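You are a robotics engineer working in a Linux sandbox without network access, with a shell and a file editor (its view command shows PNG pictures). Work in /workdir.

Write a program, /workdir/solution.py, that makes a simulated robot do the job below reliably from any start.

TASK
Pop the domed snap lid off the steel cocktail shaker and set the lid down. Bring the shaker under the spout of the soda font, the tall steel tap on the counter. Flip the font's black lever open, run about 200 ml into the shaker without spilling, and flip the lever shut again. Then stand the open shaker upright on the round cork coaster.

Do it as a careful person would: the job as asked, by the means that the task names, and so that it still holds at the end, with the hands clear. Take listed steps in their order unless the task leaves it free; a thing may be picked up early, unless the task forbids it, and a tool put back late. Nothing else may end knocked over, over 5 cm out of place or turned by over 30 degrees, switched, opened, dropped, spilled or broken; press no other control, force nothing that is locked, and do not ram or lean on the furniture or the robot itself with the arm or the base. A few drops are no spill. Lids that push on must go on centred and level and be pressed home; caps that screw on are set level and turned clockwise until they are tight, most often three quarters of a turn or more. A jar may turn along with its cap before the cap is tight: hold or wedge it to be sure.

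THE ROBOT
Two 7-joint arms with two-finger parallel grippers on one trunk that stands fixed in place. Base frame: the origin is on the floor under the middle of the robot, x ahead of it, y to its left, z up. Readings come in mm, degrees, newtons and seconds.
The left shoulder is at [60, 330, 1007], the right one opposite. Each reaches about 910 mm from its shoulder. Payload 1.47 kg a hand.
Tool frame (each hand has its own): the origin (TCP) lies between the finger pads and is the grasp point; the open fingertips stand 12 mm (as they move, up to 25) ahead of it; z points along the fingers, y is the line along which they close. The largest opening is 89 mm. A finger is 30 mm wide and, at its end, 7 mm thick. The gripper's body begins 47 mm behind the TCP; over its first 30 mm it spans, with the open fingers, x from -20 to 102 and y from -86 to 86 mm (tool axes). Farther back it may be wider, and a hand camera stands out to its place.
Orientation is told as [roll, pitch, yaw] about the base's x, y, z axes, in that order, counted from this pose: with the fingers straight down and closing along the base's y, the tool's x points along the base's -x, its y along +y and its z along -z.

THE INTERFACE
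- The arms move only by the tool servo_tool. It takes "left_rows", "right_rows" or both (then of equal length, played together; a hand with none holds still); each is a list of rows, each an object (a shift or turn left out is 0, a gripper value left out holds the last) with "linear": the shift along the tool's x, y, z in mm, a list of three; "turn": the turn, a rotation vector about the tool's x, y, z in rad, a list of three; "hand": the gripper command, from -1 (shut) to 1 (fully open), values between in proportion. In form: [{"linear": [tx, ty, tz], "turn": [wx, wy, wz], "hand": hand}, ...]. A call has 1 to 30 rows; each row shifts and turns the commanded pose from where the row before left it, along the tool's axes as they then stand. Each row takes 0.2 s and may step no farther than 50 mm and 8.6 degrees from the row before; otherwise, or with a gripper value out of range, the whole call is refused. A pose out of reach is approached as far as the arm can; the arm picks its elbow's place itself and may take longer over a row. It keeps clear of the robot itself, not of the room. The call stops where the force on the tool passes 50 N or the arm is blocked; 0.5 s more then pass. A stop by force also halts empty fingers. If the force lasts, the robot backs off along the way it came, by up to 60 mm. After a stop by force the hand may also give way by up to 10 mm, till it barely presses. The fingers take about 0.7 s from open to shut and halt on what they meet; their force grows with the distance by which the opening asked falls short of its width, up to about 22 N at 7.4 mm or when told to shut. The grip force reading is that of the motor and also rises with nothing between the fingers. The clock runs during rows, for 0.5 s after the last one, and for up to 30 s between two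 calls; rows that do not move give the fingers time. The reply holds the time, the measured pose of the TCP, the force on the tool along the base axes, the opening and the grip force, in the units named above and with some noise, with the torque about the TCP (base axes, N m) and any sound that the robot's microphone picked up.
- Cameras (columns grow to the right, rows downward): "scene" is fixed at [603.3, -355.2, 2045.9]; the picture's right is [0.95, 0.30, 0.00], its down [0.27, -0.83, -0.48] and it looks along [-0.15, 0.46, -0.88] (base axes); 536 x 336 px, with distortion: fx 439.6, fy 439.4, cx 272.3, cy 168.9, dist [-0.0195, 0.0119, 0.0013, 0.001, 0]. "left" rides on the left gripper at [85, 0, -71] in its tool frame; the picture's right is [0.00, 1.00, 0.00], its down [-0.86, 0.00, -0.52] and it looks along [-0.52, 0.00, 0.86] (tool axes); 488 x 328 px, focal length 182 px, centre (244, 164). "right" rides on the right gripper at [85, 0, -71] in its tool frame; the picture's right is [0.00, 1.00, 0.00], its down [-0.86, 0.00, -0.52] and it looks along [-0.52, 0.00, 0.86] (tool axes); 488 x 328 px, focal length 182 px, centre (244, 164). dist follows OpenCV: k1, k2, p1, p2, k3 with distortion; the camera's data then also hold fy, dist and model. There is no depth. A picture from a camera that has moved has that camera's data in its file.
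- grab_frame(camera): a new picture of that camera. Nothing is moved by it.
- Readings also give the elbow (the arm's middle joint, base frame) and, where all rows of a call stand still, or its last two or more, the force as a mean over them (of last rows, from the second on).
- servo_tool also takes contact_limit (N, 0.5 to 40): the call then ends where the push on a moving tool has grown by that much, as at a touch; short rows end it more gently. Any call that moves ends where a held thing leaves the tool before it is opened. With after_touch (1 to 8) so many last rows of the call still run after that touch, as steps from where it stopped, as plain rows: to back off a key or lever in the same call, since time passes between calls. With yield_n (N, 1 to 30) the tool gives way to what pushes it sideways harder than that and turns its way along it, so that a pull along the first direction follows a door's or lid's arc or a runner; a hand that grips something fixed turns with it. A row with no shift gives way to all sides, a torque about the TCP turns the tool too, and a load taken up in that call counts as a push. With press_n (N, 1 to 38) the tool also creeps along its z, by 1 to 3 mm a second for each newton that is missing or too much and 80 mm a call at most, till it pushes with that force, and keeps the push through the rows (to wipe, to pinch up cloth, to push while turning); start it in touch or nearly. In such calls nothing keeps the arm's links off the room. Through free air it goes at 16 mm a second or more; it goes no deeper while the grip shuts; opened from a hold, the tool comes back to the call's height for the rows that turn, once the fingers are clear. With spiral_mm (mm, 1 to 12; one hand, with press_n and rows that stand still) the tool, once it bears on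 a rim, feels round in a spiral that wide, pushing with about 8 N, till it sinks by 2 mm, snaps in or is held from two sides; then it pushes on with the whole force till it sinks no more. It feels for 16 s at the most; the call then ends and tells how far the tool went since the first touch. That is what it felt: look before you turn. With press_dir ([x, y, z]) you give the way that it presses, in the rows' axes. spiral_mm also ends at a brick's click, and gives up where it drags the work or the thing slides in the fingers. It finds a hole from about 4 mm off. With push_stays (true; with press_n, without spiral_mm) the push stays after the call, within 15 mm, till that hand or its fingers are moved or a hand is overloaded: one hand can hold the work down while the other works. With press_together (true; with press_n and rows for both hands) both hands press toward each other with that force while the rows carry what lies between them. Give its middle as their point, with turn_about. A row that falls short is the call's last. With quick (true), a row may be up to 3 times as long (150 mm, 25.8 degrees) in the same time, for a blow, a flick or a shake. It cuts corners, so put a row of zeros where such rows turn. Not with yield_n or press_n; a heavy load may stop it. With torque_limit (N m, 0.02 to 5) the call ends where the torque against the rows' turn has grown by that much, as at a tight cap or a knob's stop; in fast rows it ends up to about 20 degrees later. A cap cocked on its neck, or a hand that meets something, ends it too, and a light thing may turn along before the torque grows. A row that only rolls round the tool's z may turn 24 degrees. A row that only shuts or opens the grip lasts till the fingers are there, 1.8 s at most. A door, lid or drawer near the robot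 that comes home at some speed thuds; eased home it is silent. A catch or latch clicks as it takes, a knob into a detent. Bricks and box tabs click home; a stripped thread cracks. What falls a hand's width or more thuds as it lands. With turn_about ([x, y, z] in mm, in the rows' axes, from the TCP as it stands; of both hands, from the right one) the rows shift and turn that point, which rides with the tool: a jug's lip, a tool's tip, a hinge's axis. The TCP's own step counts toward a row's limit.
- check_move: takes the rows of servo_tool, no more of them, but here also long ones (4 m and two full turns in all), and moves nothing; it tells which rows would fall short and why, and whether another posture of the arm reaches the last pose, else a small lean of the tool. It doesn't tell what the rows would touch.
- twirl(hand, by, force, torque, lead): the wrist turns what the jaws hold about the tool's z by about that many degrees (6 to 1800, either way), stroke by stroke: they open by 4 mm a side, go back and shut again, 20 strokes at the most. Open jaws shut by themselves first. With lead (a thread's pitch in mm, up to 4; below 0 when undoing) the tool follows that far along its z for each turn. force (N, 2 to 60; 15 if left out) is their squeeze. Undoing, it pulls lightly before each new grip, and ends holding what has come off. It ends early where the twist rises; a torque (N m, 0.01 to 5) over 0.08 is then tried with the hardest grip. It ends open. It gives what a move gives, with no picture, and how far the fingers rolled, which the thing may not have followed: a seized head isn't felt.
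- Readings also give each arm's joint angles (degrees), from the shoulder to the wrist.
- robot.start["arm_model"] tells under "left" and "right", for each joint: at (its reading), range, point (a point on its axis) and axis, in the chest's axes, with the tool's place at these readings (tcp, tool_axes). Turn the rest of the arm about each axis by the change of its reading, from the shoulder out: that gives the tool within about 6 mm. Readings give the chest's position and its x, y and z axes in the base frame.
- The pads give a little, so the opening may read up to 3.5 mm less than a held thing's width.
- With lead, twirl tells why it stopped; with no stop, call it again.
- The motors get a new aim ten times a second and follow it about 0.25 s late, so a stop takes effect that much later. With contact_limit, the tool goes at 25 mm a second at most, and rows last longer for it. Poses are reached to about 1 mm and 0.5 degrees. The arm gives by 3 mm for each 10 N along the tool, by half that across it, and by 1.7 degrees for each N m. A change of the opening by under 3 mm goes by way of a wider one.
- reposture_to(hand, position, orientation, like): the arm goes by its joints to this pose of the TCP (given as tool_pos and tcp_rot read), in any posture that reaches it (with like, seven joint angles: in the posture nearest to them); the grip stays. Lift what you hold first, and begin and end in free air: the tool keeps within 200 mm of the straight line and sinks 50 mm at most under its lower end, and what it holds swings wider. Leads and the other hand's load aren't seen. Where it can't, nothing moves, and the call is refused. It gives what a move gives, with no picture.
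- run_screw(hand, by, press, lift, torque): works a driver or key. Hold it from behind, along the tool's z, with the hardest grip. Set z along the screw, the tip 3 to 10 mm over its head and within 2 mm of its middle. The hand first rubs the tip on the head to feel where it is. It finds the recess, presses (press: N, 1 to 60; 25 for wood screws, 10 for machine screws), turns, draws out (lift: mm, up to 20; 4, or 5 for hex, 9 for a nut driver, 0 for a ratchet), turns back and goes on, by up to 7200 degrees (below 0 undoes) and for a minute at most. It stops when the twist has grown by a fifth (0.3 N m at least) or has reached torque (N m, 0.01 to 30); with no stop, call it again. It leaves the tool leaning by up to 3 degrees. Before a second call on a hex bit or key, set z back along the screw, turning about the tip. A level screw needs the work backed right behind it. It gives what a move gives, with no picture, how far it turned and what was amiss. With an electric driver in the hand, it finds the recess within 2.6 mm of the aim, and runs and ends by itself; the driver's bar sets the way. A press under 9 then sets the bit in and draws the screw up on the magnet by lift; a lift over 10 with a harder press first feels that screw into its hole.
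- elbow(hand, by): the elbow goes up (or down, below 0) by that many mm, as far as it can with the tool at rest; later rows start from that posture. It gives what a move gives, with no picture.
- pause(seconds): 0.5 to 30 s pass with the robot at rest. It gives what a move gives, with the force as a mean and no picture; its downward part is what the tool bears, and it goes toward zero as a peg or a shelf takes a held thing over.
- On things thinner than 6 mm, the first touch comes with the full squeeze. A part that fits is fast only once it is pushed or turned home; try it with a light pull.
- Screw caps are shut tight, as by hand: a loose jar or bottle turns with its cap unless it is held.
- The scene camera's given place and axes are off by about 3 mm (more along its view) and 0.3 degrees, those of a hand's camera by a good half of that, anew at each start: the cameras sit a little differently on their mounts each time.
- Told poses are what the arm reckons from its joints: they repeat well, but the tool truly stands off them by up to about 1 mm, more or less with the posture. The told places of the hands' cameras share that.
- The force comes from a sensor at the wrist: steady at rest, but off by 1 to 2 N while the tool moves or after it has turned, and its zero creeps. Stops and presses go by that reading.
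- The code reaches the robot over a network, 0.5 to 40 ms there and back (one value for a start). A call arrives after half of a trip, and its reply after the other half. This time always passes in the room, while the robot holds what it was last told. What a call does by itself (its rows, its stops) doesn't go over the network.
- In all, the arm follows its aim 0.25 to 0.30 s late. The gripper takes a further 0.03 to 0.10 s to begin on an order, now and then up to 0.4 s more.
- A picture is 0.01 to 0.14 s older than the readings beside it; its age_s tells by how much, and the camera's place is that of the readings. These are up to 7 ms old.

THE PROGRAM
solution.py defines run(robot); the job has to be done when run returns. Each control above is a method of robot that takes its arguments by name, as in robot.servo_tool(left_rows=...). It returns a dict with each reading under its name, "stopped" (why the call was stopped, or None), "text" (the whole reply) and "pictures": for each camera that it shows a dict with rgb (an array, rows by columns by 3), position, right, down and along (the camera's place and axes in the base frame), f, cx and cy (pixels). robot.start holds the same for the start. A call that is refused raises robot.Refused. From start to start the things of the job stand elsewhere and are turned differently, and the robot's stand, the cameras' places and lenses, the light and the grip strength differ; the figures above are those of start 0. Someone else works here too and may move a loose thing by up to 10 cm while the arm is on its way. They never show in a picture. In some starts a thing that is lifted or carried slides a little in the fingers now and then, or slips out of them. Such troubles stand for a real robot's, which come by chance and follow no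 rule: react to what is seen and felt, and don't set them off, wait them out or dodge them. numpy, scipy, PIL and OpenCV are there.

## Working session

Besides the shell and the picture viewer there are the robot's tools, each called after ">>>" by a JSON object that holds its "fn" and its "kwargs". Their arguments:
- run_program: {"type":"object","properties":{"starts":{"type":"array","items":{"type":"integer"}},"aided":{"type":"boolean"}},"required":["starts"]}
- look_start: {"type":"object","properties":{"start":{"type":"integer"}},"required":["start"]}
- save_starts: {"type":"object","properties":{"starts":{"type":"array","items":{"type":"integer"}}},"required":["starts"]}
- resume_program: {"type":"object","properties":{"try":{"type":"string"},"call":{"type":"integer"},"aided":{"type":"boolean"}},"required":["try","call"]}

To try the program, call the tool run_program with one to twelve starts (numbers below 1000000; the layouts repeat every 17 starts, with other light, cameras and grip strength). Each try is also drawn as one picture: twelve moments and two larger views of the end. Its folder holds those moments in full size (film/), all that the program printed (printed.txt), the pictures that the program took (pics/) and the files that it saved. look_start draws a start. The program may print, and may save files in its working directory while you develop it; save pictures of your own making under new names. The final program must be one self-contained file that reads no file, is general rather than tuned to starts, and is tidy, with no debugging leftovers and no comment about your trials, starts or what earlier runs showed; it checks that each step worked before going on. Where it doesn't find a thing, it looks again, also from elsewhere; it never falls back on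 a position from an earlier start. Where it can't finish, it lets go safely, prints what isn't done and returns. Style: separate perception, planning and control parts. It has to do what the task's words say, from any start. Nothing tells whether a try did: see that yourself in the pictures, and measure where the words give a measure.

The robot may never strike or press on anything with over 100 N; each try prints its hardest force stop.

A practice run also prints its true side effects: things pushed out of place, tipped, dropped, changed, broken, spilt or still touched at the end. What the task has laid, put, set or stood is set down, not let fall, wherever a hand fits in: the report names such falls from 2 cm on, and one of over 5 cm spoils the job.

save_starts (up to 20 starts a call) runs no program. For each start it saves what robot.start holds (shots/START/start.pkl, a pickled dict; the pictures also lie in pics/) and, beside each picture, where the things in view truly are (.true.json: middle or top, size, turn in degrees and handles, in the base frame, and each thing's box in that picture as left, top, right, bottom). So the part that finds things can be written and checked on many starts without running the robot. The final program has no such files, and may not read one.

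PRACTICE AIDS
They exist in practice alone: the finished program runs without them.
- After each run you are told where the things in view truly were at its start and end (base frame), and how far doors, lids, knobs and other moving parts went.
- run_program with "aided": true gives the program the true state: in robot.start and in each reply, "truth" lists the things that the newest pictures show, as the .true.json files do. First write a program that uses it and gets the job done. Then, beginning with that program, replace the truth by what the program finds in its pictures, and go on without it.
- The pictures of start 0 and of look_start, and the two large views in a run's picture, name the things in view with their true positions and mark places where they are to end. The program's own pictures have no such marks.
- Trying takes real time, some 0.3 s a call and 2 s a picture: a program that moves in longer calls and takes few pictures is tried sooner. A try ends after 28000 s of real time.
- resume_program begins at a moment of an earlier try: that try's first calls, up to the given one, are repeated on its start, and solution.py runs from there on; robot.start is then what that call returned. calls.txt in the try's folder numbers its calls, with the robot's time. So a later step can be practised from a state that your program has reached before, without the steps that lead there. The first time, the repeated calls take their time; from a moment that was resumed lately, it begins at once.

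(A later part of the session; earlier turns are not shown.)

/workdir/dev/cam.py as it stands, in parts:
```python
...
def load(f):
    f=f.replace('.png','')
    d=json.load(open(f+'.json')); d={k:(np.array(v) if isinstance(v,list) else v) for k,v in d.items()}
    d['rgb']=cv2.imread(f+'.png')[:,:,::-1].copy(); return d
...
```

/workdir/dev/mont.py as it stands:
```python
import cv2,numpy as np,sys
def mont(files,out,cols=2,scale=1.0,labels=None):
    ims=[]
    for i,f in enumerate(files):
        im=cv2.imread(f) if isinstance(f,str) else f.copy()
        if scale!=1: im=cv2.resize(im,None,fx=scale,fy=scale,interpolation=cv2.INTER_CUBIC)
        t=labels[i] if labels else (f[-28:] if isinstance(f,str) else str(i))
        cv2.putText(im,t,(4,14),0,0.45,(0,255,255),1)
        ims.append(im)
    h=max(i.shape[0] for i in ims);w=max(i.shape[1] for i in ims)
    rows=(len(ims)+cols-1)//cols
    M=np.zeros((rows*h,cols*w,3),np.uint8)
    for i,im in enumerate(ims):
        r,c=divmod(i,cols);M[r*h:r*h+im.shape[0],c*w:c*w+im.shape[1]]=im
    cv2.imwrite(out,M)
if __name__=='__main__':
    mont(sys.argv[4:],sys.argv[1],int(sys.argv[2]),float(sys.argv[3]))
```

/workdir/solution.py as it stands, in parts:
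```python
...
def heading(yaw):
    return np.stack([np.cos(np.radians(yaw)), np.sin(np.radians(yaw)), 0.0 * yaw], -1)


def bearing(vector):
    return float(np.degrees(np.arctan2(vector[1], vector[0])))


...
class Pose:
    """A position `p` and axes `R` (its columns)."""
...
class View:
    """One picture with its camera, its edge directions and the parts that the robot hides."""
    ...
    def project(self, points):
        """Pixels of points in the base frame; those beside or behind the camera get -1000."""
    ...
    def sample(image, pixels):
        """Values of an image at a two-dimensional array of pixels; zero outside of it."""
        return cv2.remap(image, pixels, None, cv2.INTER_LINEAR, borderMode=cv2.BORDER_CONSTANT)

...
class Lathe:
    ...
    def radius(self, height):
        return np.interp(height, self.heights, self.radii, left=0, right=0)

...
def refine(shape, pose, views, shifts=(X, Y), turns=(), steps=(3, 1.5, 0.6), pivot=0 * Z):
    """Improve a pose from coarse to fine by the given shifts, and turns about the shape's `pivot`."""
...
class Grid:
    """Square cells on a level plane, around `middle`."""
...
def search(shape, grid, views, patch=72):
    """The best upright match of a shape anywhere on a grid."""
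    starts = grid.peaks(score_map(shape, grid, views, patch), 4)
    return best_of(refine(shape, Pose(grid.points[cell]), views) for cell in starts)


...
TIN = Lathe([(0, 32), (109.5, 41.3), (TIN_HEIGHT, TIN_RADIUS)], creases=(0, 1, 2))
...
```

>>> {"fn": "run_program", "kwargs": {"starts": [42,43,44,45,46,47,48,49,50,51,52,53]}}

```text
start 42: the program ran to its end; ended at 210 s after 127 calls; force stops 0; side effects: none; picture: runs/028_start42/film.png
truly, at the start (base frame, mm): cocktail shaker middle [360.0, 170.0, 975.0], turned -90.0 degrees; coaster middle [330.0, -30.0, 903.0], turned -90.0 degrees; shaker lid middle [360.0, 170.0, 1069.0], turned -90.0 degrees; guest card middle [470.0, -100.0, 900.0], turned 17.0 degrees
truly, at the end (base frame, mm): cocktail shaker middle [331.0, -26.0, 981.0], turned -145.0 degrees; coaster middle [330.0, -30.0, 903.0], turned -90.0 degrees; guest card middle [480.0, 100.0, 900.0], turned -1.0 degrees; guest card middle [500.0, 0.0, 900.0], turned 8.0 degrees; shaker lid middle [265.0, 90.0, 929.0], turned -85.0 degrees; guest card middle [470.0, -100.0, 900.0], turned 17.0 degrees; muddler middle [485.0, 300.0, 914.0], turned -82.0 degrees; soda font lever middle [765.0, -20.0, 1246.0], turned to 0.0 degrees (shut 0.0, open 40.0); drip tray grate middle [710.0, -20.0, 911.0], turned -90.0 degrees; soda font drip tray middle [710.0, -20.0, 909.0], turned -90.0 degrees; syrup pump middle [811.0, 200.0, 1115.0], slid to -0.0 (shut 0.0, open 20.0)
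truly, parts that move: soda font lever turns from 0 (shut) to 40 (open) degrees: 0 at the start, 0 to 38.9 on the way, 0 at the end; syrup pump slides from 0 (shut) to 20 (open) mm: -0 at the start, -0 to -0 on the way, -0 at the end
The filled shaker stands on the coaster.

start 43: the program ran to its end; ended at 194 s after 135 calls; force stops 0; side effects: none; picture: runs/028_start43/film.png
truly, at the start (base frame, mm): cocktail shaker middle [360.0, 70.0, 975.0], turned -90.0 degrees; coaster middle [330.0, -130.0, 903.0], turned -90.0 degrees; yellow-banded cup middle [490.0, 350.0, 941.0], turned -90.0 degrees; shaker lid middle [360.0, 70.0, 1069.0], turned -90.0 degrees; green-banded cup middle [515.0, 470.0, 941.0], turned -90.0 degrees; muddler middle [485.0, 200.0, 914.0], turned -82.0 degrees; red-banded cup middle [500.0, 600.0, 941.0], turned -90.0 degrees; blue-banded cup middle [630.0, 530.0, 941.0], turned -90.0 degrees; lid middle [840.0, 280.0, 1118.0], turned -98.0 degrees; lid middle [840.0, 410.0, 1129.0], turned -85.0 degrees
truly, at the end (base frame, mm): cocktail shaker middle [332.0, -127.0, 981.0], turned -114.0 degrees; coaster middle [330.0, -130.0, 903.0], turned -90.0 degrees; shaker lid middle [272.0, -19.0, 929.0], turned -87.0 degrees; guest card middle [480.0, 0.0, 900.0], turned -1.0 degrees; guest card middle [500.0, -100.0, 900.0], turned 8.0 degrees; guest card middle [470.0, -200.0, 900.0], turned 17.0 degrees; muddler middle [485.0, 200.0, 914.0], turned -82.0 degrees; soda font lever middle [765.0, -120.0, 1246.0], turned to 0.0 degrees (shut 0.0, open 40.0); drip tray grate middle [710.0, -120.0, 911.0], turned -90.0 degrees; soda font drip tray middle [710.0, -120.0, 909.0], turned -90.0 degrees
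truly, parts that move: soda font lever turns from 0 (shut) to 40 (open) degrees: 0 at the start, 0 to 38.5 on the way, 0 at the end; syrup pump slides from 0 (shut) to 20 (open) mm: -0 at the start, -0 to -0 on the way, -0 at the end
The filled shaker stands on the coaster.

start 44: the program ran to its end; ended at 211 s after 134 calls; force stops 0; side effects: none; picture: runs/028_start44/film.png
truly, at the start (base frame, mm): cocktail shaker middle [460.0, 120.0, 975.0], turned -90.0 degrees; coaster middle [430.0, -80.0, 903.0], turned -90.0 degrees; shaker lid middle [460.0, 120.0, 1069.0], turned -90.0 degrees
truly, at the end (base frame, mm): cocktail shaker middle [432.0, -84.0, 981.0], turned -140.0 degrees; coaster middle [430.0, -80.0, 903.0], turned -90.0 degrees; guest card middle [580.0, 50.0, 900.0], turned -1.0 degrees; guest card middle [600.0, -50.0, 900.0], turned 8.0 degrees; shaker lid middle [362.0, 41.0, 929.0], turned -88.0 degrees; guest card middle [570.0, -150.0, 900.0], turned 17.0 degrees; muddler middle [585.0, 250.0, 914.0], turned -82.0 degrees; soda font lever middle [865.0, -70.0, 1246.0], turned to -0.0 degrees (shut 0.0, open 40.0); drip tray grate middle [810.0, -70.0, 911.0], turned -90.0 degrees; soda font drip tray middle [810.0, -70.0, 909.0], turned -90.0 degrees; syrup pump middle [911.0, 150.0, 1115.0], slid to -0.0 (shut 0.0, open 20.0)
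truly, parts that move: soda font lever turns from 0 (shut) to 40 (open) degrees: 0 at the start, 0 to 39.3 on the way, -0 at the end; syrup pump slides from 0 (shut) to 20 (open) mm: -0 at the start, -0 to -0 on the way, -0 at the end
The filled shaker stands on the coaster.

start 45: the program ran to its end; ended at 192 s after 120 calls; force stops 0; side effects: none; picture: runs/028_start45/film.png
truly, at the start (base frame, mm): cocktail shaker middle [360.0, 70.0, 975.0], turned -90.0 degrees; coaster middle [330.0, -130.0, 903.0], turned -90.0 degrees; shaker lid middle [360.0, 70.0, 1069.0], turned -90.0 degrees; yellow-banded cup middle [490.0, 350.0, 941.0], turned -90.0 degrees; green-banded cup middle [515.0, 470.0, 941.0], turned -90.0 degrees; muddler middle [485.0, 200.0, 914.0], turned -82.0 degrees; red-banded cup middle [500.0, 600.0, 941.0], turned -90.0 degrees
truly, at the end (base frame, mm): cocktail shaker middle [330.0, -129.0, 981.0], turned -115.0 degrees; coaster middle [330.0, -130.0, 903.0], turned -90.0 degrees; shaker lid middle [270.0, -19.0, 929.0], turned -93.0 degrees; guest card middle [480.0, 0.0, 900.0], turned -1.0 degrees; guest card middle [500.0, -100.0, 900.0], turned 8.0 degrees; guest card middle [470.0, -200.0, 900.0], turned 17.0 degrees; muddler middle [485.0, 200.0, 914.0], turned -82.0 degrees; soda font lever middle [765.0, -120.0, 1246.0], turned to -0.0 degrees (shut 0.0, open 40.0); drip tray grate middle [710.0, -120.0, 911.0], turned -90.0 degrees; soda font drip tray middle [710.0, -120.0, 909.0], turned -90.0 degrees
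truly, parts that move: soda font lever turns from 0 (shut) to 40 (open) degrees: 0 at the start, 0 to 38 on the way, -0 at the end; syrup pump slides from 0 (shut) to 20 (open) mm: -0 at the start, -0 to -0 on the way, -0 at the end
The filled shaker stands on the coaster.

start 46: the program ran to its end; ended at 187 s after 118 calls; force stops 0; side effects: none; picture: runs/028_start46/film.png
truly, at the start (base frame, mm): cocktail shaker middle [360.0, 70.0, 975.0], turned -90.0 degrees; coaster middle [330.0, -130.0, 903.0], turned -90.0 degrees; shaker lid middle [360.0, 70.0, 1069.0], turned -90.0 degrees; yellow-banded cup middle [490.0, 350.0, 941.0], turned -90.0 degrees; green-banded cup middle [515.0, 470.0, 941.0], turned -90.0 degrees; muddler middle [485.0, 200.0, 914.0], turned -82.0 degrees; red-banded cup middle [500.0, 600.0, 941.0], turned -90.0 degrees
truly, at the end (base frame, mm): cocktail shaker middle [330.0, -131.0, 981.0], turned -111.0 degrees; coaster middle [330.0, -130.0, 903.0], turned -90.0 degrees; shaker lid middle [270.0, -21.0, 929.0], turned -90.0 degrees; guest card middle [480.0, 0.0, 900.0], turned -1.0 degrees; guest card middle [500.0, -100.0, 900.0], turned 8.0 degrees; guest card middle [470.0, -200.0, 900.0], turned 17.0 degrees; muddler middle [485.0, 200.0, 914.0], turned -82.0 degrees; soda font lever middle [765.0, -120.0, 1246.0], turned to 0.0 degrees (shut 0.0, open 40.0); drip tray grate middle [710.0, -120.0, 911.0], turned -90.0 degrees; soda font drip tray middle [710.0, -120.0, 909.0], turned -90.0 degrees
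truly, parts that move: soda font lever turns from 0 (shut) to 40 (open) degrees: 0 at the start, 0 to 38.3 on the way, 0 at the end; syrup pump slides from 0 (shut) to 20 (open) mm: -0 at the start, -0 to -0 on the way, -0 at the end
The filled shaker stands on the coaster.

start 47: the program ran to its end; ended at 193 s after 122 calls; force stops 0; side effects: none; picture: runs/028_start47/film.png
truly, at the start (base frame, mm): cocktail shaker middle [360.0, 70.0, 975.0], turned -90.0 degrees; coaster middle [330.0, -130.0, 903.0], turned -90.0 degrees; shaker lid middle [360.0, 70.0, 1069.0], turned -90.0 degrees; yellow-banded cup middle [490.0, 350.0, 941.0], turned -90.0 degrees; green-banded cup middle [515.0, 470.0, 941.0], turned -90.0 degrees; muddler middle [485.0, 200.0, 914.0], turned -82.0 degrees; red-banded cup middle [500.0, 600.0, 941.0], turned -90.0 degrees
truly, at the end (base frame, mm): cocktail shaker middle [330.0, -125.0, 981.0], turned -114.0 degrees; coaster middle [330.0, -130.0, 903.0], turned -90.0 degrees; shaker lid middle [266.0, -15.0, 929.0], turned -85.0 degrees; guest card middle [480.0, 0.0, 900.0], turned -1.0 degrees; guest card middle [500.0, -100.0, 900.0], turned 8.0 degrees; guest card middle [470.0, -200.0, 900.0], turned 17.0 degrees; muddler middle [485.0, 200.0, 914.0], turned -82.0 degrees; soda font lever middle [765.0, -120.0, 1246.0], turned to 0.0 degrees (shut 0.0, open 40.0); drip tray grate middle [710.0, -120.0, 911.0], turned -90.0 degrees; soda font drip tray middle [710.0, -120.0, 909.0], turned -90.0 degrees
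truly, parts that move: soda font lever turns from 0 (shut) to 40 (open) degrees: 0 at the start, 0 to 38.4 on the way, 0 at the end; syrup pump slides from 0 (shut) to 20 (open) mm: -0 at the start, -0 to -0 on the way, -0 at the end
The filled shaker stands on the coaster.

start 48: the program ran to its end; ended at 202 s after 126 calls; force stops 0; side effects: none; picture: runs/028_start48/film.png
truly, at the start (base frame, mm): cocktail shaker middle [360.0, 120.0, 975.0], turned -90.0 degrees; coaster middle [330.0, -80.0, 903.0], turned -90.0 degrees; shaker lid middle [360.0, 120.0, 1069.0], turned -90.0 degrees; guest card middle [470.0, -150.0, 900.0], turned 17.0 degrees
truly, at the end (base frame, mm): cocktail shaker middle [329.0, -80.0, 981.0], turned -122.0 degrees; coaster middle [330.0, -80.0, 903.0], turned -90.0 degrees; shaker lid middle [265.0, 36.0, 929.0], turned -86.0 degrees; guest card middle [480.0, 50.0, 900.0], turned -1.0 degrees; guest card middle [500.0, -50.0, 900.0], turned 8.0 degrees; guest card middle [470.0, -150.0, 900.0], turned 17.0 degrees; muddler middle [485.0, 250.0, 914.0], turned -82.0 degrees; soda font lever middle [765.0, -70.0, 1246.0], turned to 0.0 degrees (shut 0.0, open 40.0); drip tray grate middle [710.0, -70.0, 911.0], turned -90.0 degrees; soda font drip tray middle [710.0, -70.0, 909.0], turned -90.0 degrees; syrup pump middle [811.0, 150.0, 1115.0], slid to -0.0 (shut 0.0, open 20.0)
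truly, parts that move: soda font lever turns from 0 (shut) to 40 (open) degrees: 0 at the start, 0 to 38.9 on the way, 0 at the end; syrup pump slides from 0 (shut) to 20 (open) mm: -0 at the start, -0 to -0 on the way, -0 at the end
The filled shaker stands on the coaster.

start 49: the program ran to its end; ended at 205 s after 133 calls; force stops 0; side effects: none; picture: runs/028_start49/film.png
truly, at the start (base frame, mm): cocktail shaker middle [410.0, 120.0, 975.0], turned -90.0 degrees; coaster middle [380.0, -80.0, 903.0], turned -90.0 degrees; shaker lid middle [410.0, 120.0, 1069.0], turned -90.0 degrees
truly, at the end (base frame, mm): cocktail shaker middle [375.0, -87.0, 981.0], turned -137.0 degrees; coaster middle [380.0, -80.0, 903.0], turned -90.0 degrees; shaker lid middle [315.0, 31.0, 929.0], turned -82.0 degrees; guest card middle [530.0, 50.0, 900.0], turned -1.0 degrees; guest card middle [550.0, -50.0, 900.0], turned 8.0 degrees; guest card middle [520.0, -150.0, 900.0], turned 17.0 degrees; soda font lever middle [815.0, -70.0, 1246.0], turned to 0.0 degrees (shut 0.0, open 40.0); muddler middle [535.0, 250.0, 914.0], turned -82.0 degrees; drip tray grate middle [760.0, -70.0, 911.0], turned -90.0 degrees; soda font drip tray middle [760.0, -70.0, 909.0], turned -90.0 degrees; syrup pump middle [861.0, 150.0, 1115.0], slid to -0.0 (shut 0.0, open 20.0)
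truly, parts that move: soda font lever turns from 0 (shut) to 40 (open) degrees: 0 at the start, 0 to 39 on the way, 0 at the end; syrup pump slides from 0 (shut) to 20 (open) mm: -0 at the start, -0 to -0 on the way, -0 at the end
The filled shaker stands on the coaster.

start 50: the program ran to its end; ended at 183 s after 114 calls; force stops 0; side effects: none; picture: runs/028_start50/film.png
truly, at the start (base frame, mm): cocktail shaker middle [360.0, 20.0, 975.0], turned -90.0 degrees; coaster middle [330.0, -180.0, 903.0], turned -90.0 degrees; yellow-banded cup middle [490.0, 300.0, 941.0], turned -90.0 degrees; shaker lid middle [360.0, 20.0, 1069.0], turned -90.0 degrees; green-banded cup middle [515.0, 420.0, 941.0], turned -90.0 degrees; muddler middle [485.0, 150.0, 914.0], turned -82.0 degrees; red-banded cup middle [500.0, 550.0, 941.0], turned -90.0 degrees; blue-banded cup middle [630.0, 480.0, 941.0], turned -90.0 degrees
truly, at the end (base frame, mm): cocktail shaker middle [329.0, -177.0, 981.0], turned -117.0 degrees; coaster middle [330.0, -180.0, 903.0], turned -90.0 degrees; guest card middle [480.0, -50.0, 900.0], turned -1.0 degrees; guest card middle [500.0, -150.0, 900.0], turned 8.0 degrees; guest card middle [470.0, -250.0, 900.0], turned 17.0 degrees; muddler middle [485.0, 150.0, 914.0], turned -82.0 degrees; shaker lid middle [602.0, 71.0, 929.0], turned -104.0 degrees; soda font lever middle [765.0, -170.0, 1246.0], turned to 0.0 degrees (shut 0.0, open 40.0); drip tray grate middle [710.0, -170.0, 911.0], turned -90.0 degrees; soda font drip tray middle [710.0, -170.0, 909.0], turned -90.0 degrees
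truly, parts that move: soda font lever turns from 0 (shut) to 40 (open) degrees: 0 at the start, 0 to 39 on the way, 0 at the end; syrup pump slides from 0 (shut) to 20 (open) mm: -0 at the start, -0 to -0 on the way, -0 at the end
The filled shaker stands on the coaster.

start 51: the program ran to its end; ended at 191 s after 118 calls; force stops 0; side effects: none; picture: runs/028_start51/film.png
truly, at the start (base frame, mm): cocktail shaker middle [360.0, 170.0, 975.0], turned -90.0 degrees; coaster middle [330.0, -30.0, 903.0], turned -90.0 degrees; shaker lid middle [360.0, 170.0, 1069.0], turned -90.0 degrees; guest card middle [470.0, -100.0, 900.0], turned 17.0 degrees
truly, at the end (base frame, mm): cocktail shaker middle [331.0, -29.0, 981.0], turned -125.0 degrees; coaster middle [331.0, -30.0, 903.0], turned -90.0 degrees; shaker lid middle [270.0, 80.0, 929.0], turned -90.0 degrees; guest card middle [480.0, 100.0, 900.0], turned -1.0 degrees; guest card middle [500.0, 0.0, 900.0], turned 8.0 degrees; guest card middle [470.0, -100.0, 900.0], turned 17.0 degrees; muddler middle [485.0, 300.0, 914.0], turned -82.0 degrees; soda font lever middle [765.0, -20.0, 1246.0], turned to -0.0 degrees (shut 0.0, open 40.0); drip tray grate middle [710.0, -20.0, 911.0], turned -90.0 degrees; soda font drip tray middle [710.0, -20.0, 909.0], turned -90.0 degrees
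truly, parts that move: soda font lever turns from 0 (shut) to 40 (open) degrees: 0 at the start, 0 to 38.3 on the way, -0 at the end; syrup pump slides from 0 (shut) to 20 (open) mm: -0 at the start, -0 to -0 on the way, -0 at the end
The filled shaker stands on the coaster.

start 52: the program ran to its end; ended at 188 s after 116 calls; force stops 0; side effects: none; picture: runs/028_start52/film.png
truly, at the start (base frame, mm): cocktail shaker middle [360.0, 120.0, 975.0], turned -90.0 degrees; coaster middle [330.0, -80.0, 903.0], turned -90.0 degrees; shaker lid middle [360.0, 120.0, 1069.0], turned -90.0 degrees; yellow-banded cup middle [490.0, 400.0, 941.0], turned -90.0 degrees; muddler middle [485.0, 250.0, 914.0], turned -82.0 degrees; green-banded cup middle [515.0, 520.0, 941.0], turned -90.0 degrees; guest card middle [470.0, -150.0, 900.0], turned 17.0 degrees
truly, at the end (base frame, mm): cocktail shaker middle [327.0, -79.0, 981.0], turned -112.0 degrees; coaster middle [330.0, -80.0, 903.0], turned -90.0 degrees; shaker lid middle [267.0, 35.0, 929.0], turned -86.0 degrees; guest card middle [480.0, 50.0, 900.0], turned -1.0 degrees; guest card middle [500.0, -50.0, 900.0], turned 8.0 degrees; guest card middle [470.0, -150.0, 900.0], turned 17.0 degrees; muddler middle [485.0, 250.0, 914.0], turned -82.0 degrees; soda font lever middle [765.0, -70.0, 1246.0], turned to 0.1 degrees (shut 0.0, open 40.0); drip tray grate middle [710.0, -70.0, 911.0], turned -90.0 degrees; soda font drip tray middle [710.0, -70.0, 909.0], turned -90.0 degrees
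truly, parts that move: soda font lever turns from 0 (shut) to 40 (open) degrees: 0 at the start, 0 to 38.7 on the way, 0.1 at the end; syrup pump slides from 0 (shut) to 20 (open) mm: -0 at the start, -0 to -0 on the way, -0 at the end
The filled shaker stands on the coaster.

start 53: the program ran to its end; ended at 189 s after 118 calls; force stops 0; side effects: none; picture: runs/028_start53/film.png
truly, at the start (base frame, mm): cocktail shaker middle [360.0, 70.0, 975.0], turned -90.0 degrees; coaster middle [330.0, -130.0, 903.0], turned -90.0 degrees; shaker lid middle [360.0, 70.0, 1069.0], turned -90.0 degrees; yellow-banded cup middle [490.0, 350.0, 941.0], turned -90.0 degrees; green-banded cup middle [515.0, 470.0, 941.0], turned -90.0 degrees; muddler middle [485.0, 200.0, 914.0], turned -82.0 degrees; red-banded cup middle [500.0, 600.0, 941.0], turned -90.0 degrees
truly, at the end (base frame, mm): cocktail shaker middle [330.0, -132.0, 981.0], turned -117.0 degrees; coaster middle [330.0, -130.0, 903.0], turned -90.0 degrees; shaker lid middle [271.0, -19.0, 929.0], turned -82.0 degrees; guest card middle [480.0, 0.0, 900.0], turned -1.0 degrees; guest card middle [500.0, -100.0, 900.0], turned 8.0 degrees; guest card middle [470.0, -200.0, 900.0], turned 17.0 degrees; muddler middle [485.0, 200.0, 914.0], turned -82.0 degrees; soda font lever middle [765.0, -120.0, 1246.0], turned to 0.0 degrees (shut 0.0, open 40.0); drip tray grate middle [710.0, -120.0, 911.0], turned -90.0 degrees; soda font drip tray middle [710.0, -120.0, 909.0], turned -90.0 degrees
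truly, parts that move: soda font lever turns from 0 (shut) to 40 (open) degrees: 0 at the start, 0 to 38.5 on the way, 0 at the end; syrup pump slides from 0 (shut) to 20 (open) mm: -0 at the start, -0 to -0 on the way, -0 at the end
The filled shaker stands on the coaster.
```

```bash
cd /workdir && md5sum solution.py runs/028_start*/solution.py | cut -c1-32 | sort | uniq -c && cat src/p*.py | md5sum && ls runs/028_start49 runs/028_start49/film && python3 - <<'E'
import glob
for d in sorted(glob.glob('runs/028_start*')):
    c=[l.split() for l in open(d+'/calls.txt') if l[:1].isdigit()]
    t=[float(x[1]) for x in c]; k=[x[3] for x in c]
    p=[i for i,x in enumerate(k) if x=='pause']
    print(d[-7:], 'pauses',len(p), 'open->shut start %.1f s'%(t[p[-2]]-t[p[0]]), '=> %.0f ml at 36 ml/s'%(36*(t[p[-2]]-t[p[0]])), '|', open(d+'/printed.txt').read().strip())
E
```

```text
     13 96522ef19584d79b6b116fc17e1bf42c
96522ef19584d79b6b116fc17e1bf42c  -
runs/028_start49:
calls.txt
film
film.png
pics
printed.txt
solution.py

runs/028_start49/film:
00_0s.png
01_17s.png
02_35s.png
03_53s.png
04_71s.png
05_83s.png
06_98s.png
07_111s.png
08_135s.png
09_163s.png
10_183s.png
11_205s.png
start42 pauses 4 open->shut start 5.6 s => 202 ml at 36 ml/s | The filled shaker stands on the coaster.
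start43 pauses 4 open->shut start 5.6 s => 202 ml at 36 ml/s | The filled shaker stands on the coaster.
start44 pauses 4 open->shut start 5.6 s => 202 ml at 36 ml/s | The filled shaker stands on the coaster.
start45 pauses 4 open->shut start 5.6 s => 202 ml at 36 ml/s | The filled shaker stands on the coaster.
start46 pauses 4 open->shut start 5.6 s => 202 ml at 36 ml/s | The filled shaker stands on the coaster.
start47 pauses 4 open->shut start 5.6 s => 202 ml at 36 ml/s | The filled shaker stands on the coaster.
start48 pauses 4 open->shut start 5.6 s => 202 ml at 36 ml/s | The filled shaker stands on the coaster.
start49 pauses 4 open->shut start 5.7 s => 205 ml at 36 ml/s | The filled shaker stands on the coaster.
start50 pauses 3 open->shut start 5.6 s => 202 ml at 36 ml/s | The filled shaker stands on the coaster.
start51 pauses 4 open->shut start 5.6 s => 202 ml at 36 ml/s | The filled shaker stands on the coaster.
start52 pauses 4 open->shut start 5.6 s => 202 ml at 36 ml/s | The filled shaker stands on the coaster.
start53 pauses 4 open->shut start 5.6 s => 202 ml at 36 ml/s | The filled shaker stands on the coaster.
```

View /workdir/runs/028_start49/film.png

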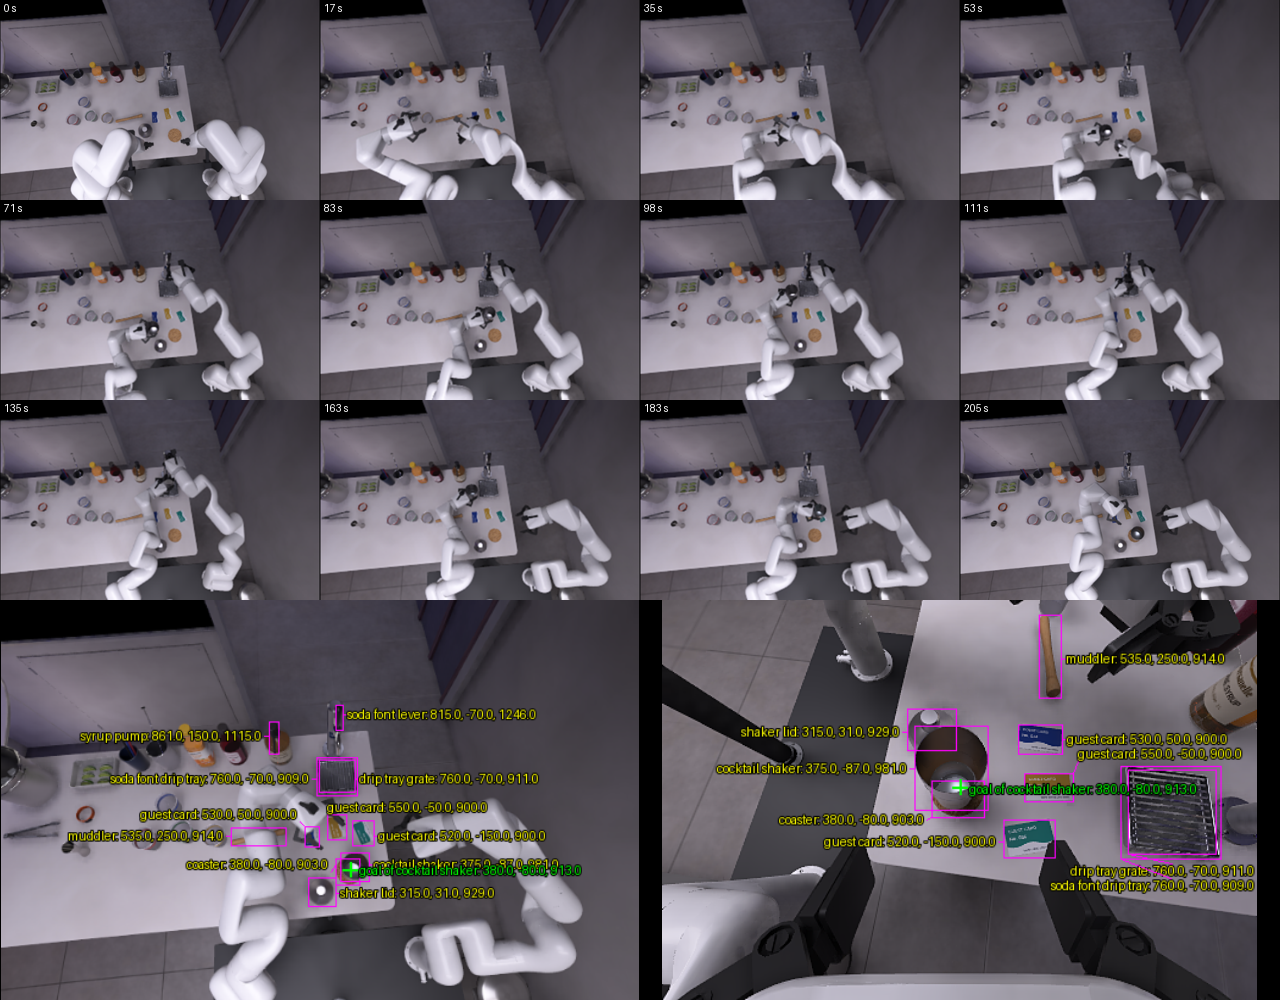

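```bash
cd /workdir && for s in 50 51; do echo start $s; n=$(grep -n pause runs/028_start$s/calls.txt | head -1 | cut -d: -f1); sed -n "$((n-1)),$((n+8))p" runs/028_start$s/calls.txt; done; ls runs/028_start49/pics | tail -14; cat runs/028_start49/pics/$(ls runs/028_start49/pics | grep right.json | tail -1); python3 - <<'E'
import glob,cv2,json,sys,numpy as np
sys.path.insert(0,'dev'); sys.path.insert(0,'.')
from mont import mont
import solution as S
END={42:(331,-26),43:(332,-127),44:(432,-84),45:(330,-129),46:(330,-131),47:(330,-125),48:(329,-80),49:(375,-87),50:(329,-177),51:(331,-29),52:(327,-79),53:(330,-132)}
ims=[];lab=[]
for s,(x,y) in END.items():
    f=sorted(glob.glob(f'runs/028_start{s}/pics/*_right.png'))[-1]
    j=json.load(open(f[:-3]+'json')); im=cv2.imread(f)
    j['rgb']=im[...,::-1]
    try:
        v=S.View(j); c=v.project(np.array([[x,y,906+110.]]))[0]
    except Exception as e: print(e,list(j)); break
    crop=cv2.getRectSubPix(im,(130,130),(float(c[0]),float(c[1])))
    crop=(255*(crop/255.)**0.55).astype(np.uint8)
    ims.append(crop);lab.append(str(s))
if ims: mont(ims,'view/final_ends.png',4,2.4,lab)
E
```

```text
start 50
70 106.5 s servo_tool
71 115.1 s pause
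72 117.7 s servo_tool
73 120.7 s pause
74 122.3 s servo_tool
75 123.6 s servo_tool
76 132.1 s pause
77 133.5 s servo_tool
78 135.0 s servo_tool
79 135.0 s grab_frame
start 51
72 109.2 s servo_tool
73 117.7 s pause
74 119.5 s servo_tool
75 122.0 s pause
76 123.3 s pause
77 125.0 s servo_tool
78 126.3 s servo_tool
79 134.8 s pause
80 136.1 s servo_tool
81 137.9 s servo_tool
150_left.json
150_left.png
153_left.json
153_left.png
154_right.json
154_right.png
155_right.json
155_right.png
156_left.json
156_left.png
157_right.json
157_right.png
158_scene.json
158_scene.png
{"position": [397.0, -200.0, 1301.2], "right": [0.9904, 0.1383, -0.0003], "down": [0.1341, -0.9611, -0.2418], "along": [-0.0338, 0.2394, -0.9703], "f": 181.6, "cx": 244.0, "cy": 164.0, "age_s": 0.043}
```

View /workdir/view/final_ends.png

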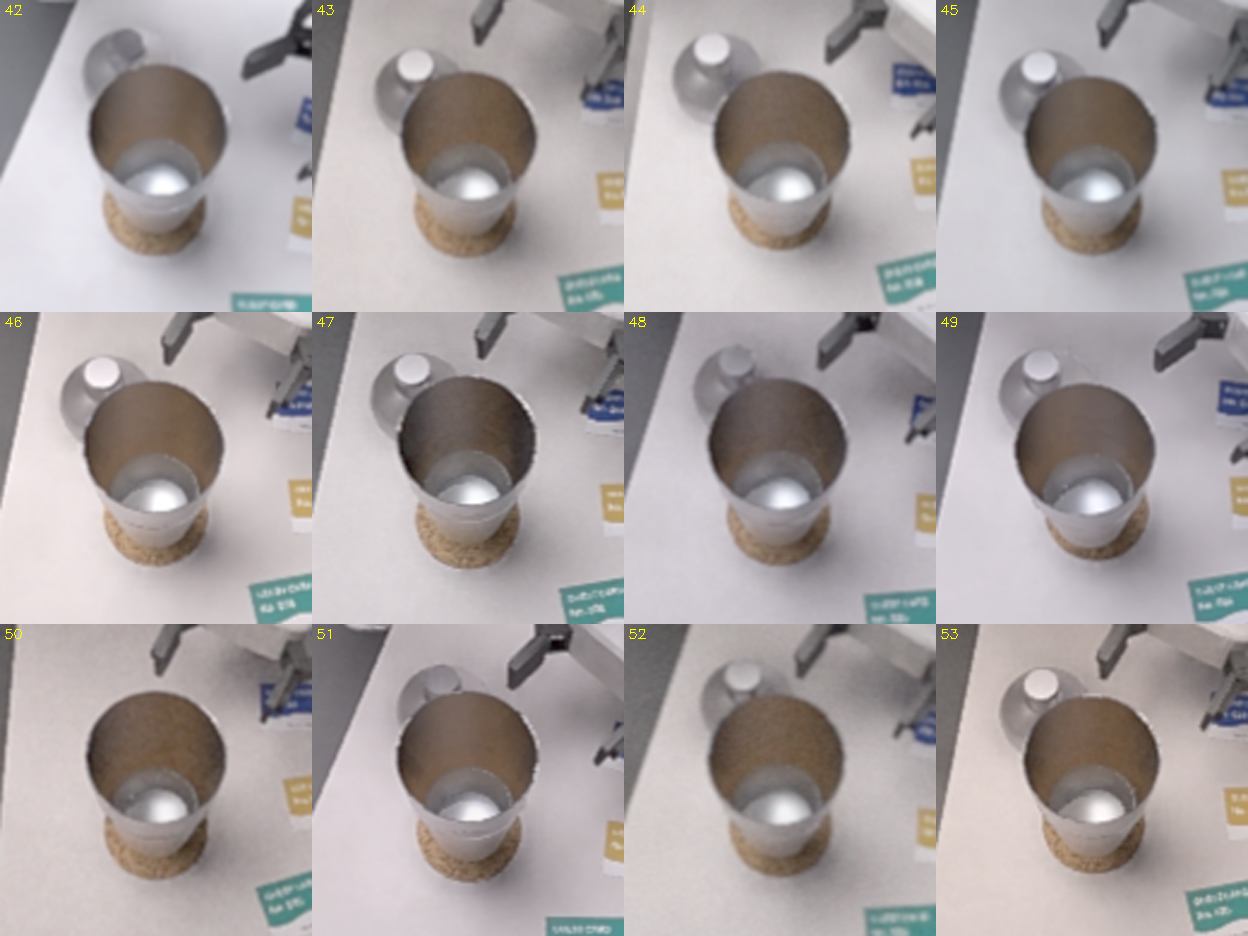

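```bash
cd /workdir && cat > dev/level.py <<'E'
import glob,cv2,json,sys,numpy as np
sys.path.insert(0,'dev'); sys.path.insert(0,'.')
from mont import mont
import solution as S
def volume(h,wall=1.0,floor=2.0):
    z=np.linspace(floor,h,200); return np.trapezoid(np.pi*(S.TIN.radius(z)-wall)**2,z)/1000 if hasattr(np,'trapezoid') else np.trapz(np.pi*(S.TIN.radius(z)-wall)**2,z)/1000
def measure(f,x,y):
    j=json.load(open(f[:-3]+'json')); im=cv2.imread(f); j['rgb']=im[...,::-1]; v=S.View(j)
    pose=S.refine(S.SHAKER_MOUTH,S.Pose([x,y,906.]),[v],steps=(1,0.5,0.25)).pose
    far=S.bearing(pose.p-v.eye); ang=far+np.linspace(-40,40,41)
    lab=cv2.GaussianBlur(np.log(v.rgb+6),(0,0),0.5)
    hs=np.arange(30,90,0.5)
    ring=lambda h:pose.p+(S.TIN.radius(h)-1)*S.heading(ang)+h*S.Z
    px=v.project(np.array([ring(h) for h in hs]))
    b=v.sample(np.ascontiguousarray(lab[...,2]),px).mean(1)
    g=np.convolve(-np.gradient(b),np.ones(5)/5,'same'); g[hs<42]=0
    h=hs[g.argmax()]
    k=4; big=cv2.resize((255*(im/255.)**0.55).astype(np.uint8),None,fx=k,fy=k,interpolation=cv2.INTER_CUBIC)
    for p in v.project(ring(h))[::4]: cv2.circle(big,tuple(int(round(a)) for a in (p+.5)*k-.5),1,(0,0,255),-1)
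    for p in v.project(pose.p+44*S.heading(np.arange(0,360.,15))+150*S.Z): cv2.circle(big,tuple(int(round(a)) for a in (p+.5)*k-.5),1,(0,255,0),-1)
    c=(v.project((pose.p+120*S.Z)[None])[0]+.5)*k
    return h,cv2.getRectSubPix(big,(300,300),(float(c[0]),float(c[1])))
if __name__=='__main__':
    END=eval(sys.argv[2]); ims=[];lab=[]
    for s,(x,y) in END.items():
        h,crop=measure(sorted(glob.glob(f'runs/{sys.argv[1]}_start{s}/pics/*_right.png'))[-1],x,y)
        print(s,'level %.1f mm -> %.0f ml'%(h,volume(h))); ims.append(crop); lab.append(f'{s}: {h:.0f} mm')
    mont(ims,'view/levels.png',4,1,lab)
E
python3 dev/level.py 028 "{42:(331,-26),43:(332,-127),44:(432,-84),45:(330,-129),46:(330,-131),47:(330,-125),48:(329,-80),49:(375,-87),50:(329,-177),51:(331,-29),52:(327,-79),53:(330,-132)}"
```

```text
42 level 60.0 mm -> 206 ml
43 level 59.0 mm -> 202 ml
44 level 61.0 mm -> 211 ml
45 level 56.0 mm -> 190 ml
46 level 59.0 mm -> 202 ml
47 level 59.0 mm -> 202 ml
48 level 60.0 mm -> 206 ml
49 level 58.5 mm -> 200 ml
50 level 50.0 mm -> 167 ml
51 level 57.0 mm -> 194 ml
52 level 59.0 mm -> 202 ml
53 level 57.5 mm -> 196 ml
```

View /workdir/view/levels.png

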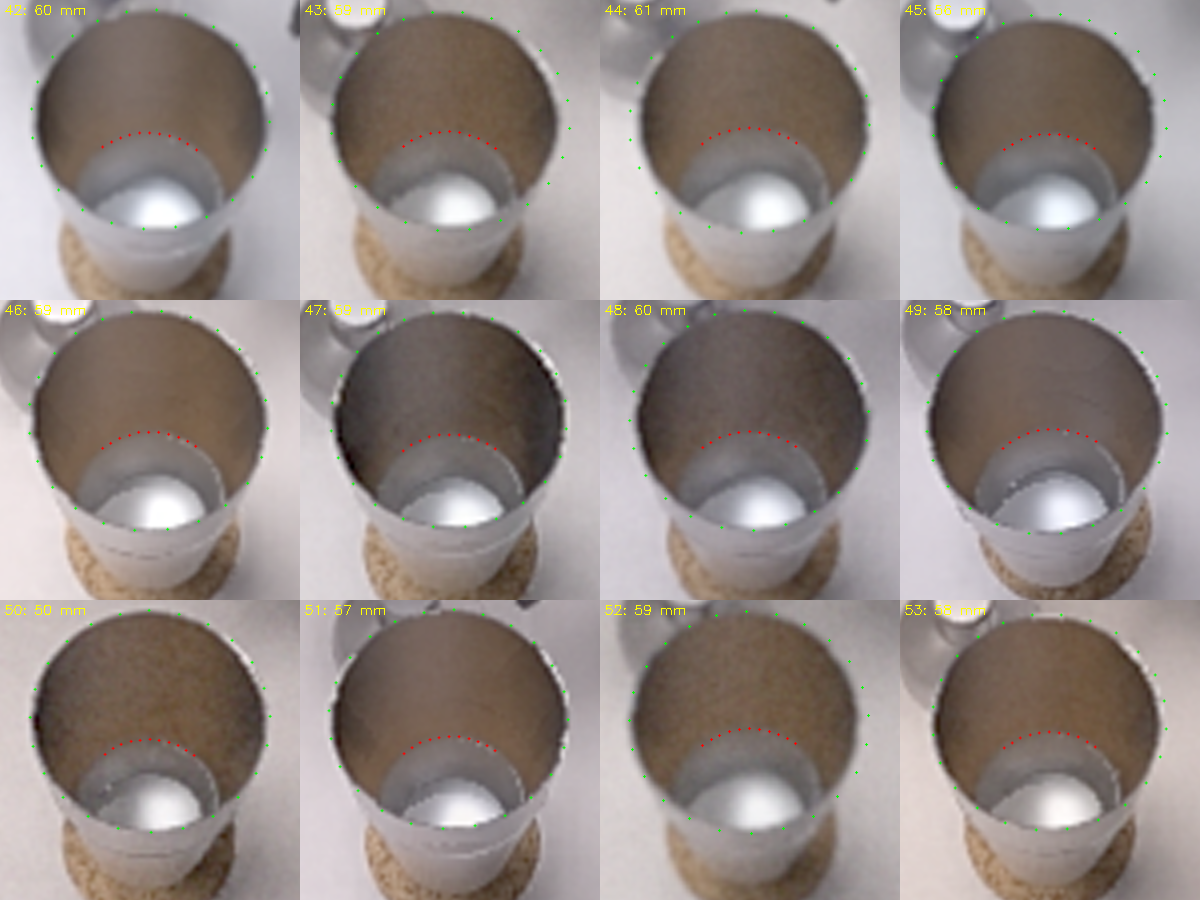

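```bash
cd /workdir && cat dev/rec.py && cat > dev/flips.py <<'E'
import glob,sys,json,cv2,numpy as np
sys.path.insert(0,'dev'); sys.path.insert(0,'.')
import solution as S
from level import measure,volume
for d in sorted(x for r in sys.argv[1:] for x in glob.glob(f'runs/{r}_start*')):
    c=[l.split() for l in open(d+'/calls.txt') if l[:1].isdigit()]
    t=[float(x[1]) for x in c]; k=[x[3] for x in c]
    p=[i for i,x in enumerate(k) if x=='pause']
    if len(p)<3: continue
    ml=''
    if 'stands on the coaster' in open(d+'/printed.txt').read():
        f=sorted(glob.glob(d+'/pics/*_right.png'))[-1]
        j=json.load(open(f[:-3]+'json')); j['rgb']=cv2.imread(f)[...,::-1]; v=S.View(j)
        m=S.search(S.SHAKER_MOUTH,S.Grid([380,-100,906.],170,4),[v],patch=40)
        if m.score>.3: ml='%.0f ml'%volume(measure(f,*m.pose.p[:2])[0])
    print(d[5:], 'open %.1f'%(t[p[0]+1]-t[p[0]]), 'pauses',np.round(np.diff(t[p[0]+1:p[-2]+1]),1), 'shut %.1f ease %.1f'%tuple(np.diff(t[p[-2]:p[-2]+3])), 'total %.1f'%(t[p[-2]]-t[p[0]]), ml)
E
python3 dev/flips.py 024 025 026 027 028
```

```text
import pickle as _pk
class _Rec:
    def __init__(s,r): s._r=r; s.start=r.start; s.Refused=r.Refused; s.log=[('start',{},s._pack(r.start))]
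    def _pack(s,o):
        o=dict(o); o['pictures']={c:{**p,'rgb':cv2.imencode('.png',p['rgb'])[1]} for c,p in (o.get('pictures') or {}).items()}; return o
    def __getattr__(s,n):
        def f(**k):
            try: o=getattr(s._r,n)(**k)
            except s.Refused as e: s.log.append((n,k,str(e))); print('REFUSED',n,e); raise
            s.log.append((n,k,s._pack(o))); return o
        return f
_run=run
def run(robot):
    r=_Rec(robot)
    try: _run(r)
    finally: _pk.dump(r.log,open('rec.pkl','wb'))
024_start30 open 1.7 pauses [2.6 1.3] shut 1.6 ease 1.2 total 5.6 200 ml
024_start31 open 1.7 pauses [2.5 1.4] shut 1.5 ease 1.2 total 5.6 215 ml
024_start32 open 1.7 pauses [2.5 1.4] shut 1.6 ease 1.0 total 5.6 196 ml
024_start33 open 1.8 pauses [2.5 1.3] shut 1.6 ease 1.1 total 5.6 215 ml
024_start34 open 1.8 pauses [2.5 1.3] shut 1.6 ease 1.1 total 5.6 196 ml
024_start35 open 1.6 pauses [2.5 1.5] shut 1.5 ease 1.2 total 5.6 213 ml
024_start36 open 1.7 pauses [2.5 1.4] shut 1.8 ease 1.3 total 5.6 204 ml
024_start37 open 1.9 pauses [2.5 1.2] shut 1.5 ease 1.1 total 5.6 192 ml
024_start38 open 1.9 pauses [2.6 1.1] shut 1.8 ease 1.1 total 5.6 213 ml
024_start39 open 1.7 pauses [2.5 1.4] shut 1.5 ease 1.2 total 5.6 202 ml
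024_start40 open 1.8 pauses [2.5 1.3] shut 1.6 ease 1.2 total 5.6 204 ml
024_start41 open 1.7 pauses [2.5 1.4] shut 1.6 ease 1.1 total 5.6 200 ml
025_start30 open 2.5 pauses [3.2] shut 1.6 ease 1.2 total 5.7 178 ml
025_start31 open 1.7 pauses [2.5 1.4] shut 1.7 ease 1.2 total 5.6 206 ml
025_start32 open 1.5 pauses [2.6 1.5] shut 1.5 ease 1.1 total 5.6 196 ml
025_start33 open 2.6 pauses [3.] shut 1.6 ease 1.2 total 5.6 176 ml
025_start34 open 1.8 pauses [2.5 1.3] shut 1.6 ease 1.2 total 5.6 196 ml
025_start36 open 1.7 pauses [2.5 1.5] shut 1.5 ease 1.3 total 5.7 200 ml
025_start37 open 1.8 pauses [2.5 1.4] shut 1.5 ease 1.2 total 5.7 194 ml
025_start38 open 2.7 pauses [2.9] shut 1.6 ease 1.1 total 5.6 174 ml
025_start41 open 1.8 pauses [2.5 1.3] shut 1.6 ease 1.1 total 5.6 
026_start30 open 1.7 pauses [2.5 1.4] shut 1.6 ease 1.2 total 5.6 213 ml
026_start33 open 2.6 pauses [3.1] shut 1.5 ease 1.2 total 5.7 168 ml
026_start36 open 1.7 pauses [2.5 1.4] shut 1.6 ease 1.1 total 5.6 
027_start31 open 1.6 pauses [2.5 1.5] shut 1.6 ease 1.1 total 5.6 217 ml
027_start34 open 1.8 pauses [2.5 1.3] shut 1.6 ease 1.2 total 5.6 200 ml
027_start36 open 2.5 pauses [3.1] shut 1.6 ease 1.2 total 5.6 200 ml
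027_start37 open 1.8 pauses [2.5 1.3] shut 1.6 ease 1.2 total 5.6 198 ml
028_start42 open 1.8 pauses [2.5 1.3] shut 1.6 ease 1.3 total 5.6 209 ml
028_start43 open 1.7 pauses [2.5 1.4] shut 1.5 ease 1.2 total 5.6 211 ml
028_start44 open 2.0 pauses [2.5 1.1] shut 1.9 ease 1.1 total 5.6 213 ml
028_start45 open 1.7 pauses [2.5 1.4] shut 1.5 ease 1.1 total 5.6 206 ml
028_start46 open 1.6 pauses [2.5 1.5] shut 1.7 ease 1.2 total 5.6 202 ml
028_start47 open 1.8 pauses [2.5 1.3] shut 1.6 ease 1.3 total 5.6 202 ml
028_start48 open 1.6 pauses [2.5 1.5] shut 1.6 ease 1.2 total 5.6 200 ml
028_start49 open 1.7 pauses [2.5 1.5] shut 1.7 ease 1.2 total 5.7 200 ml
028_start50 open 2.6 pauses [3.] shut 1.6 ease 1.3 total 5.6 167 ml
028_start51 open 1.8 pauses [2.5 1.3] shut 1.7 ease 1.3 total 5.6 196 ml
028_start52 open 1.9 pauses [2.5 1.2] shut 1.6 ease 1.2 total 5.6 215 ml
028_start53 open 1.7 pauses [2.5 1.4] shut 1.5 ease 1.2 total 5.6 196 ml
```

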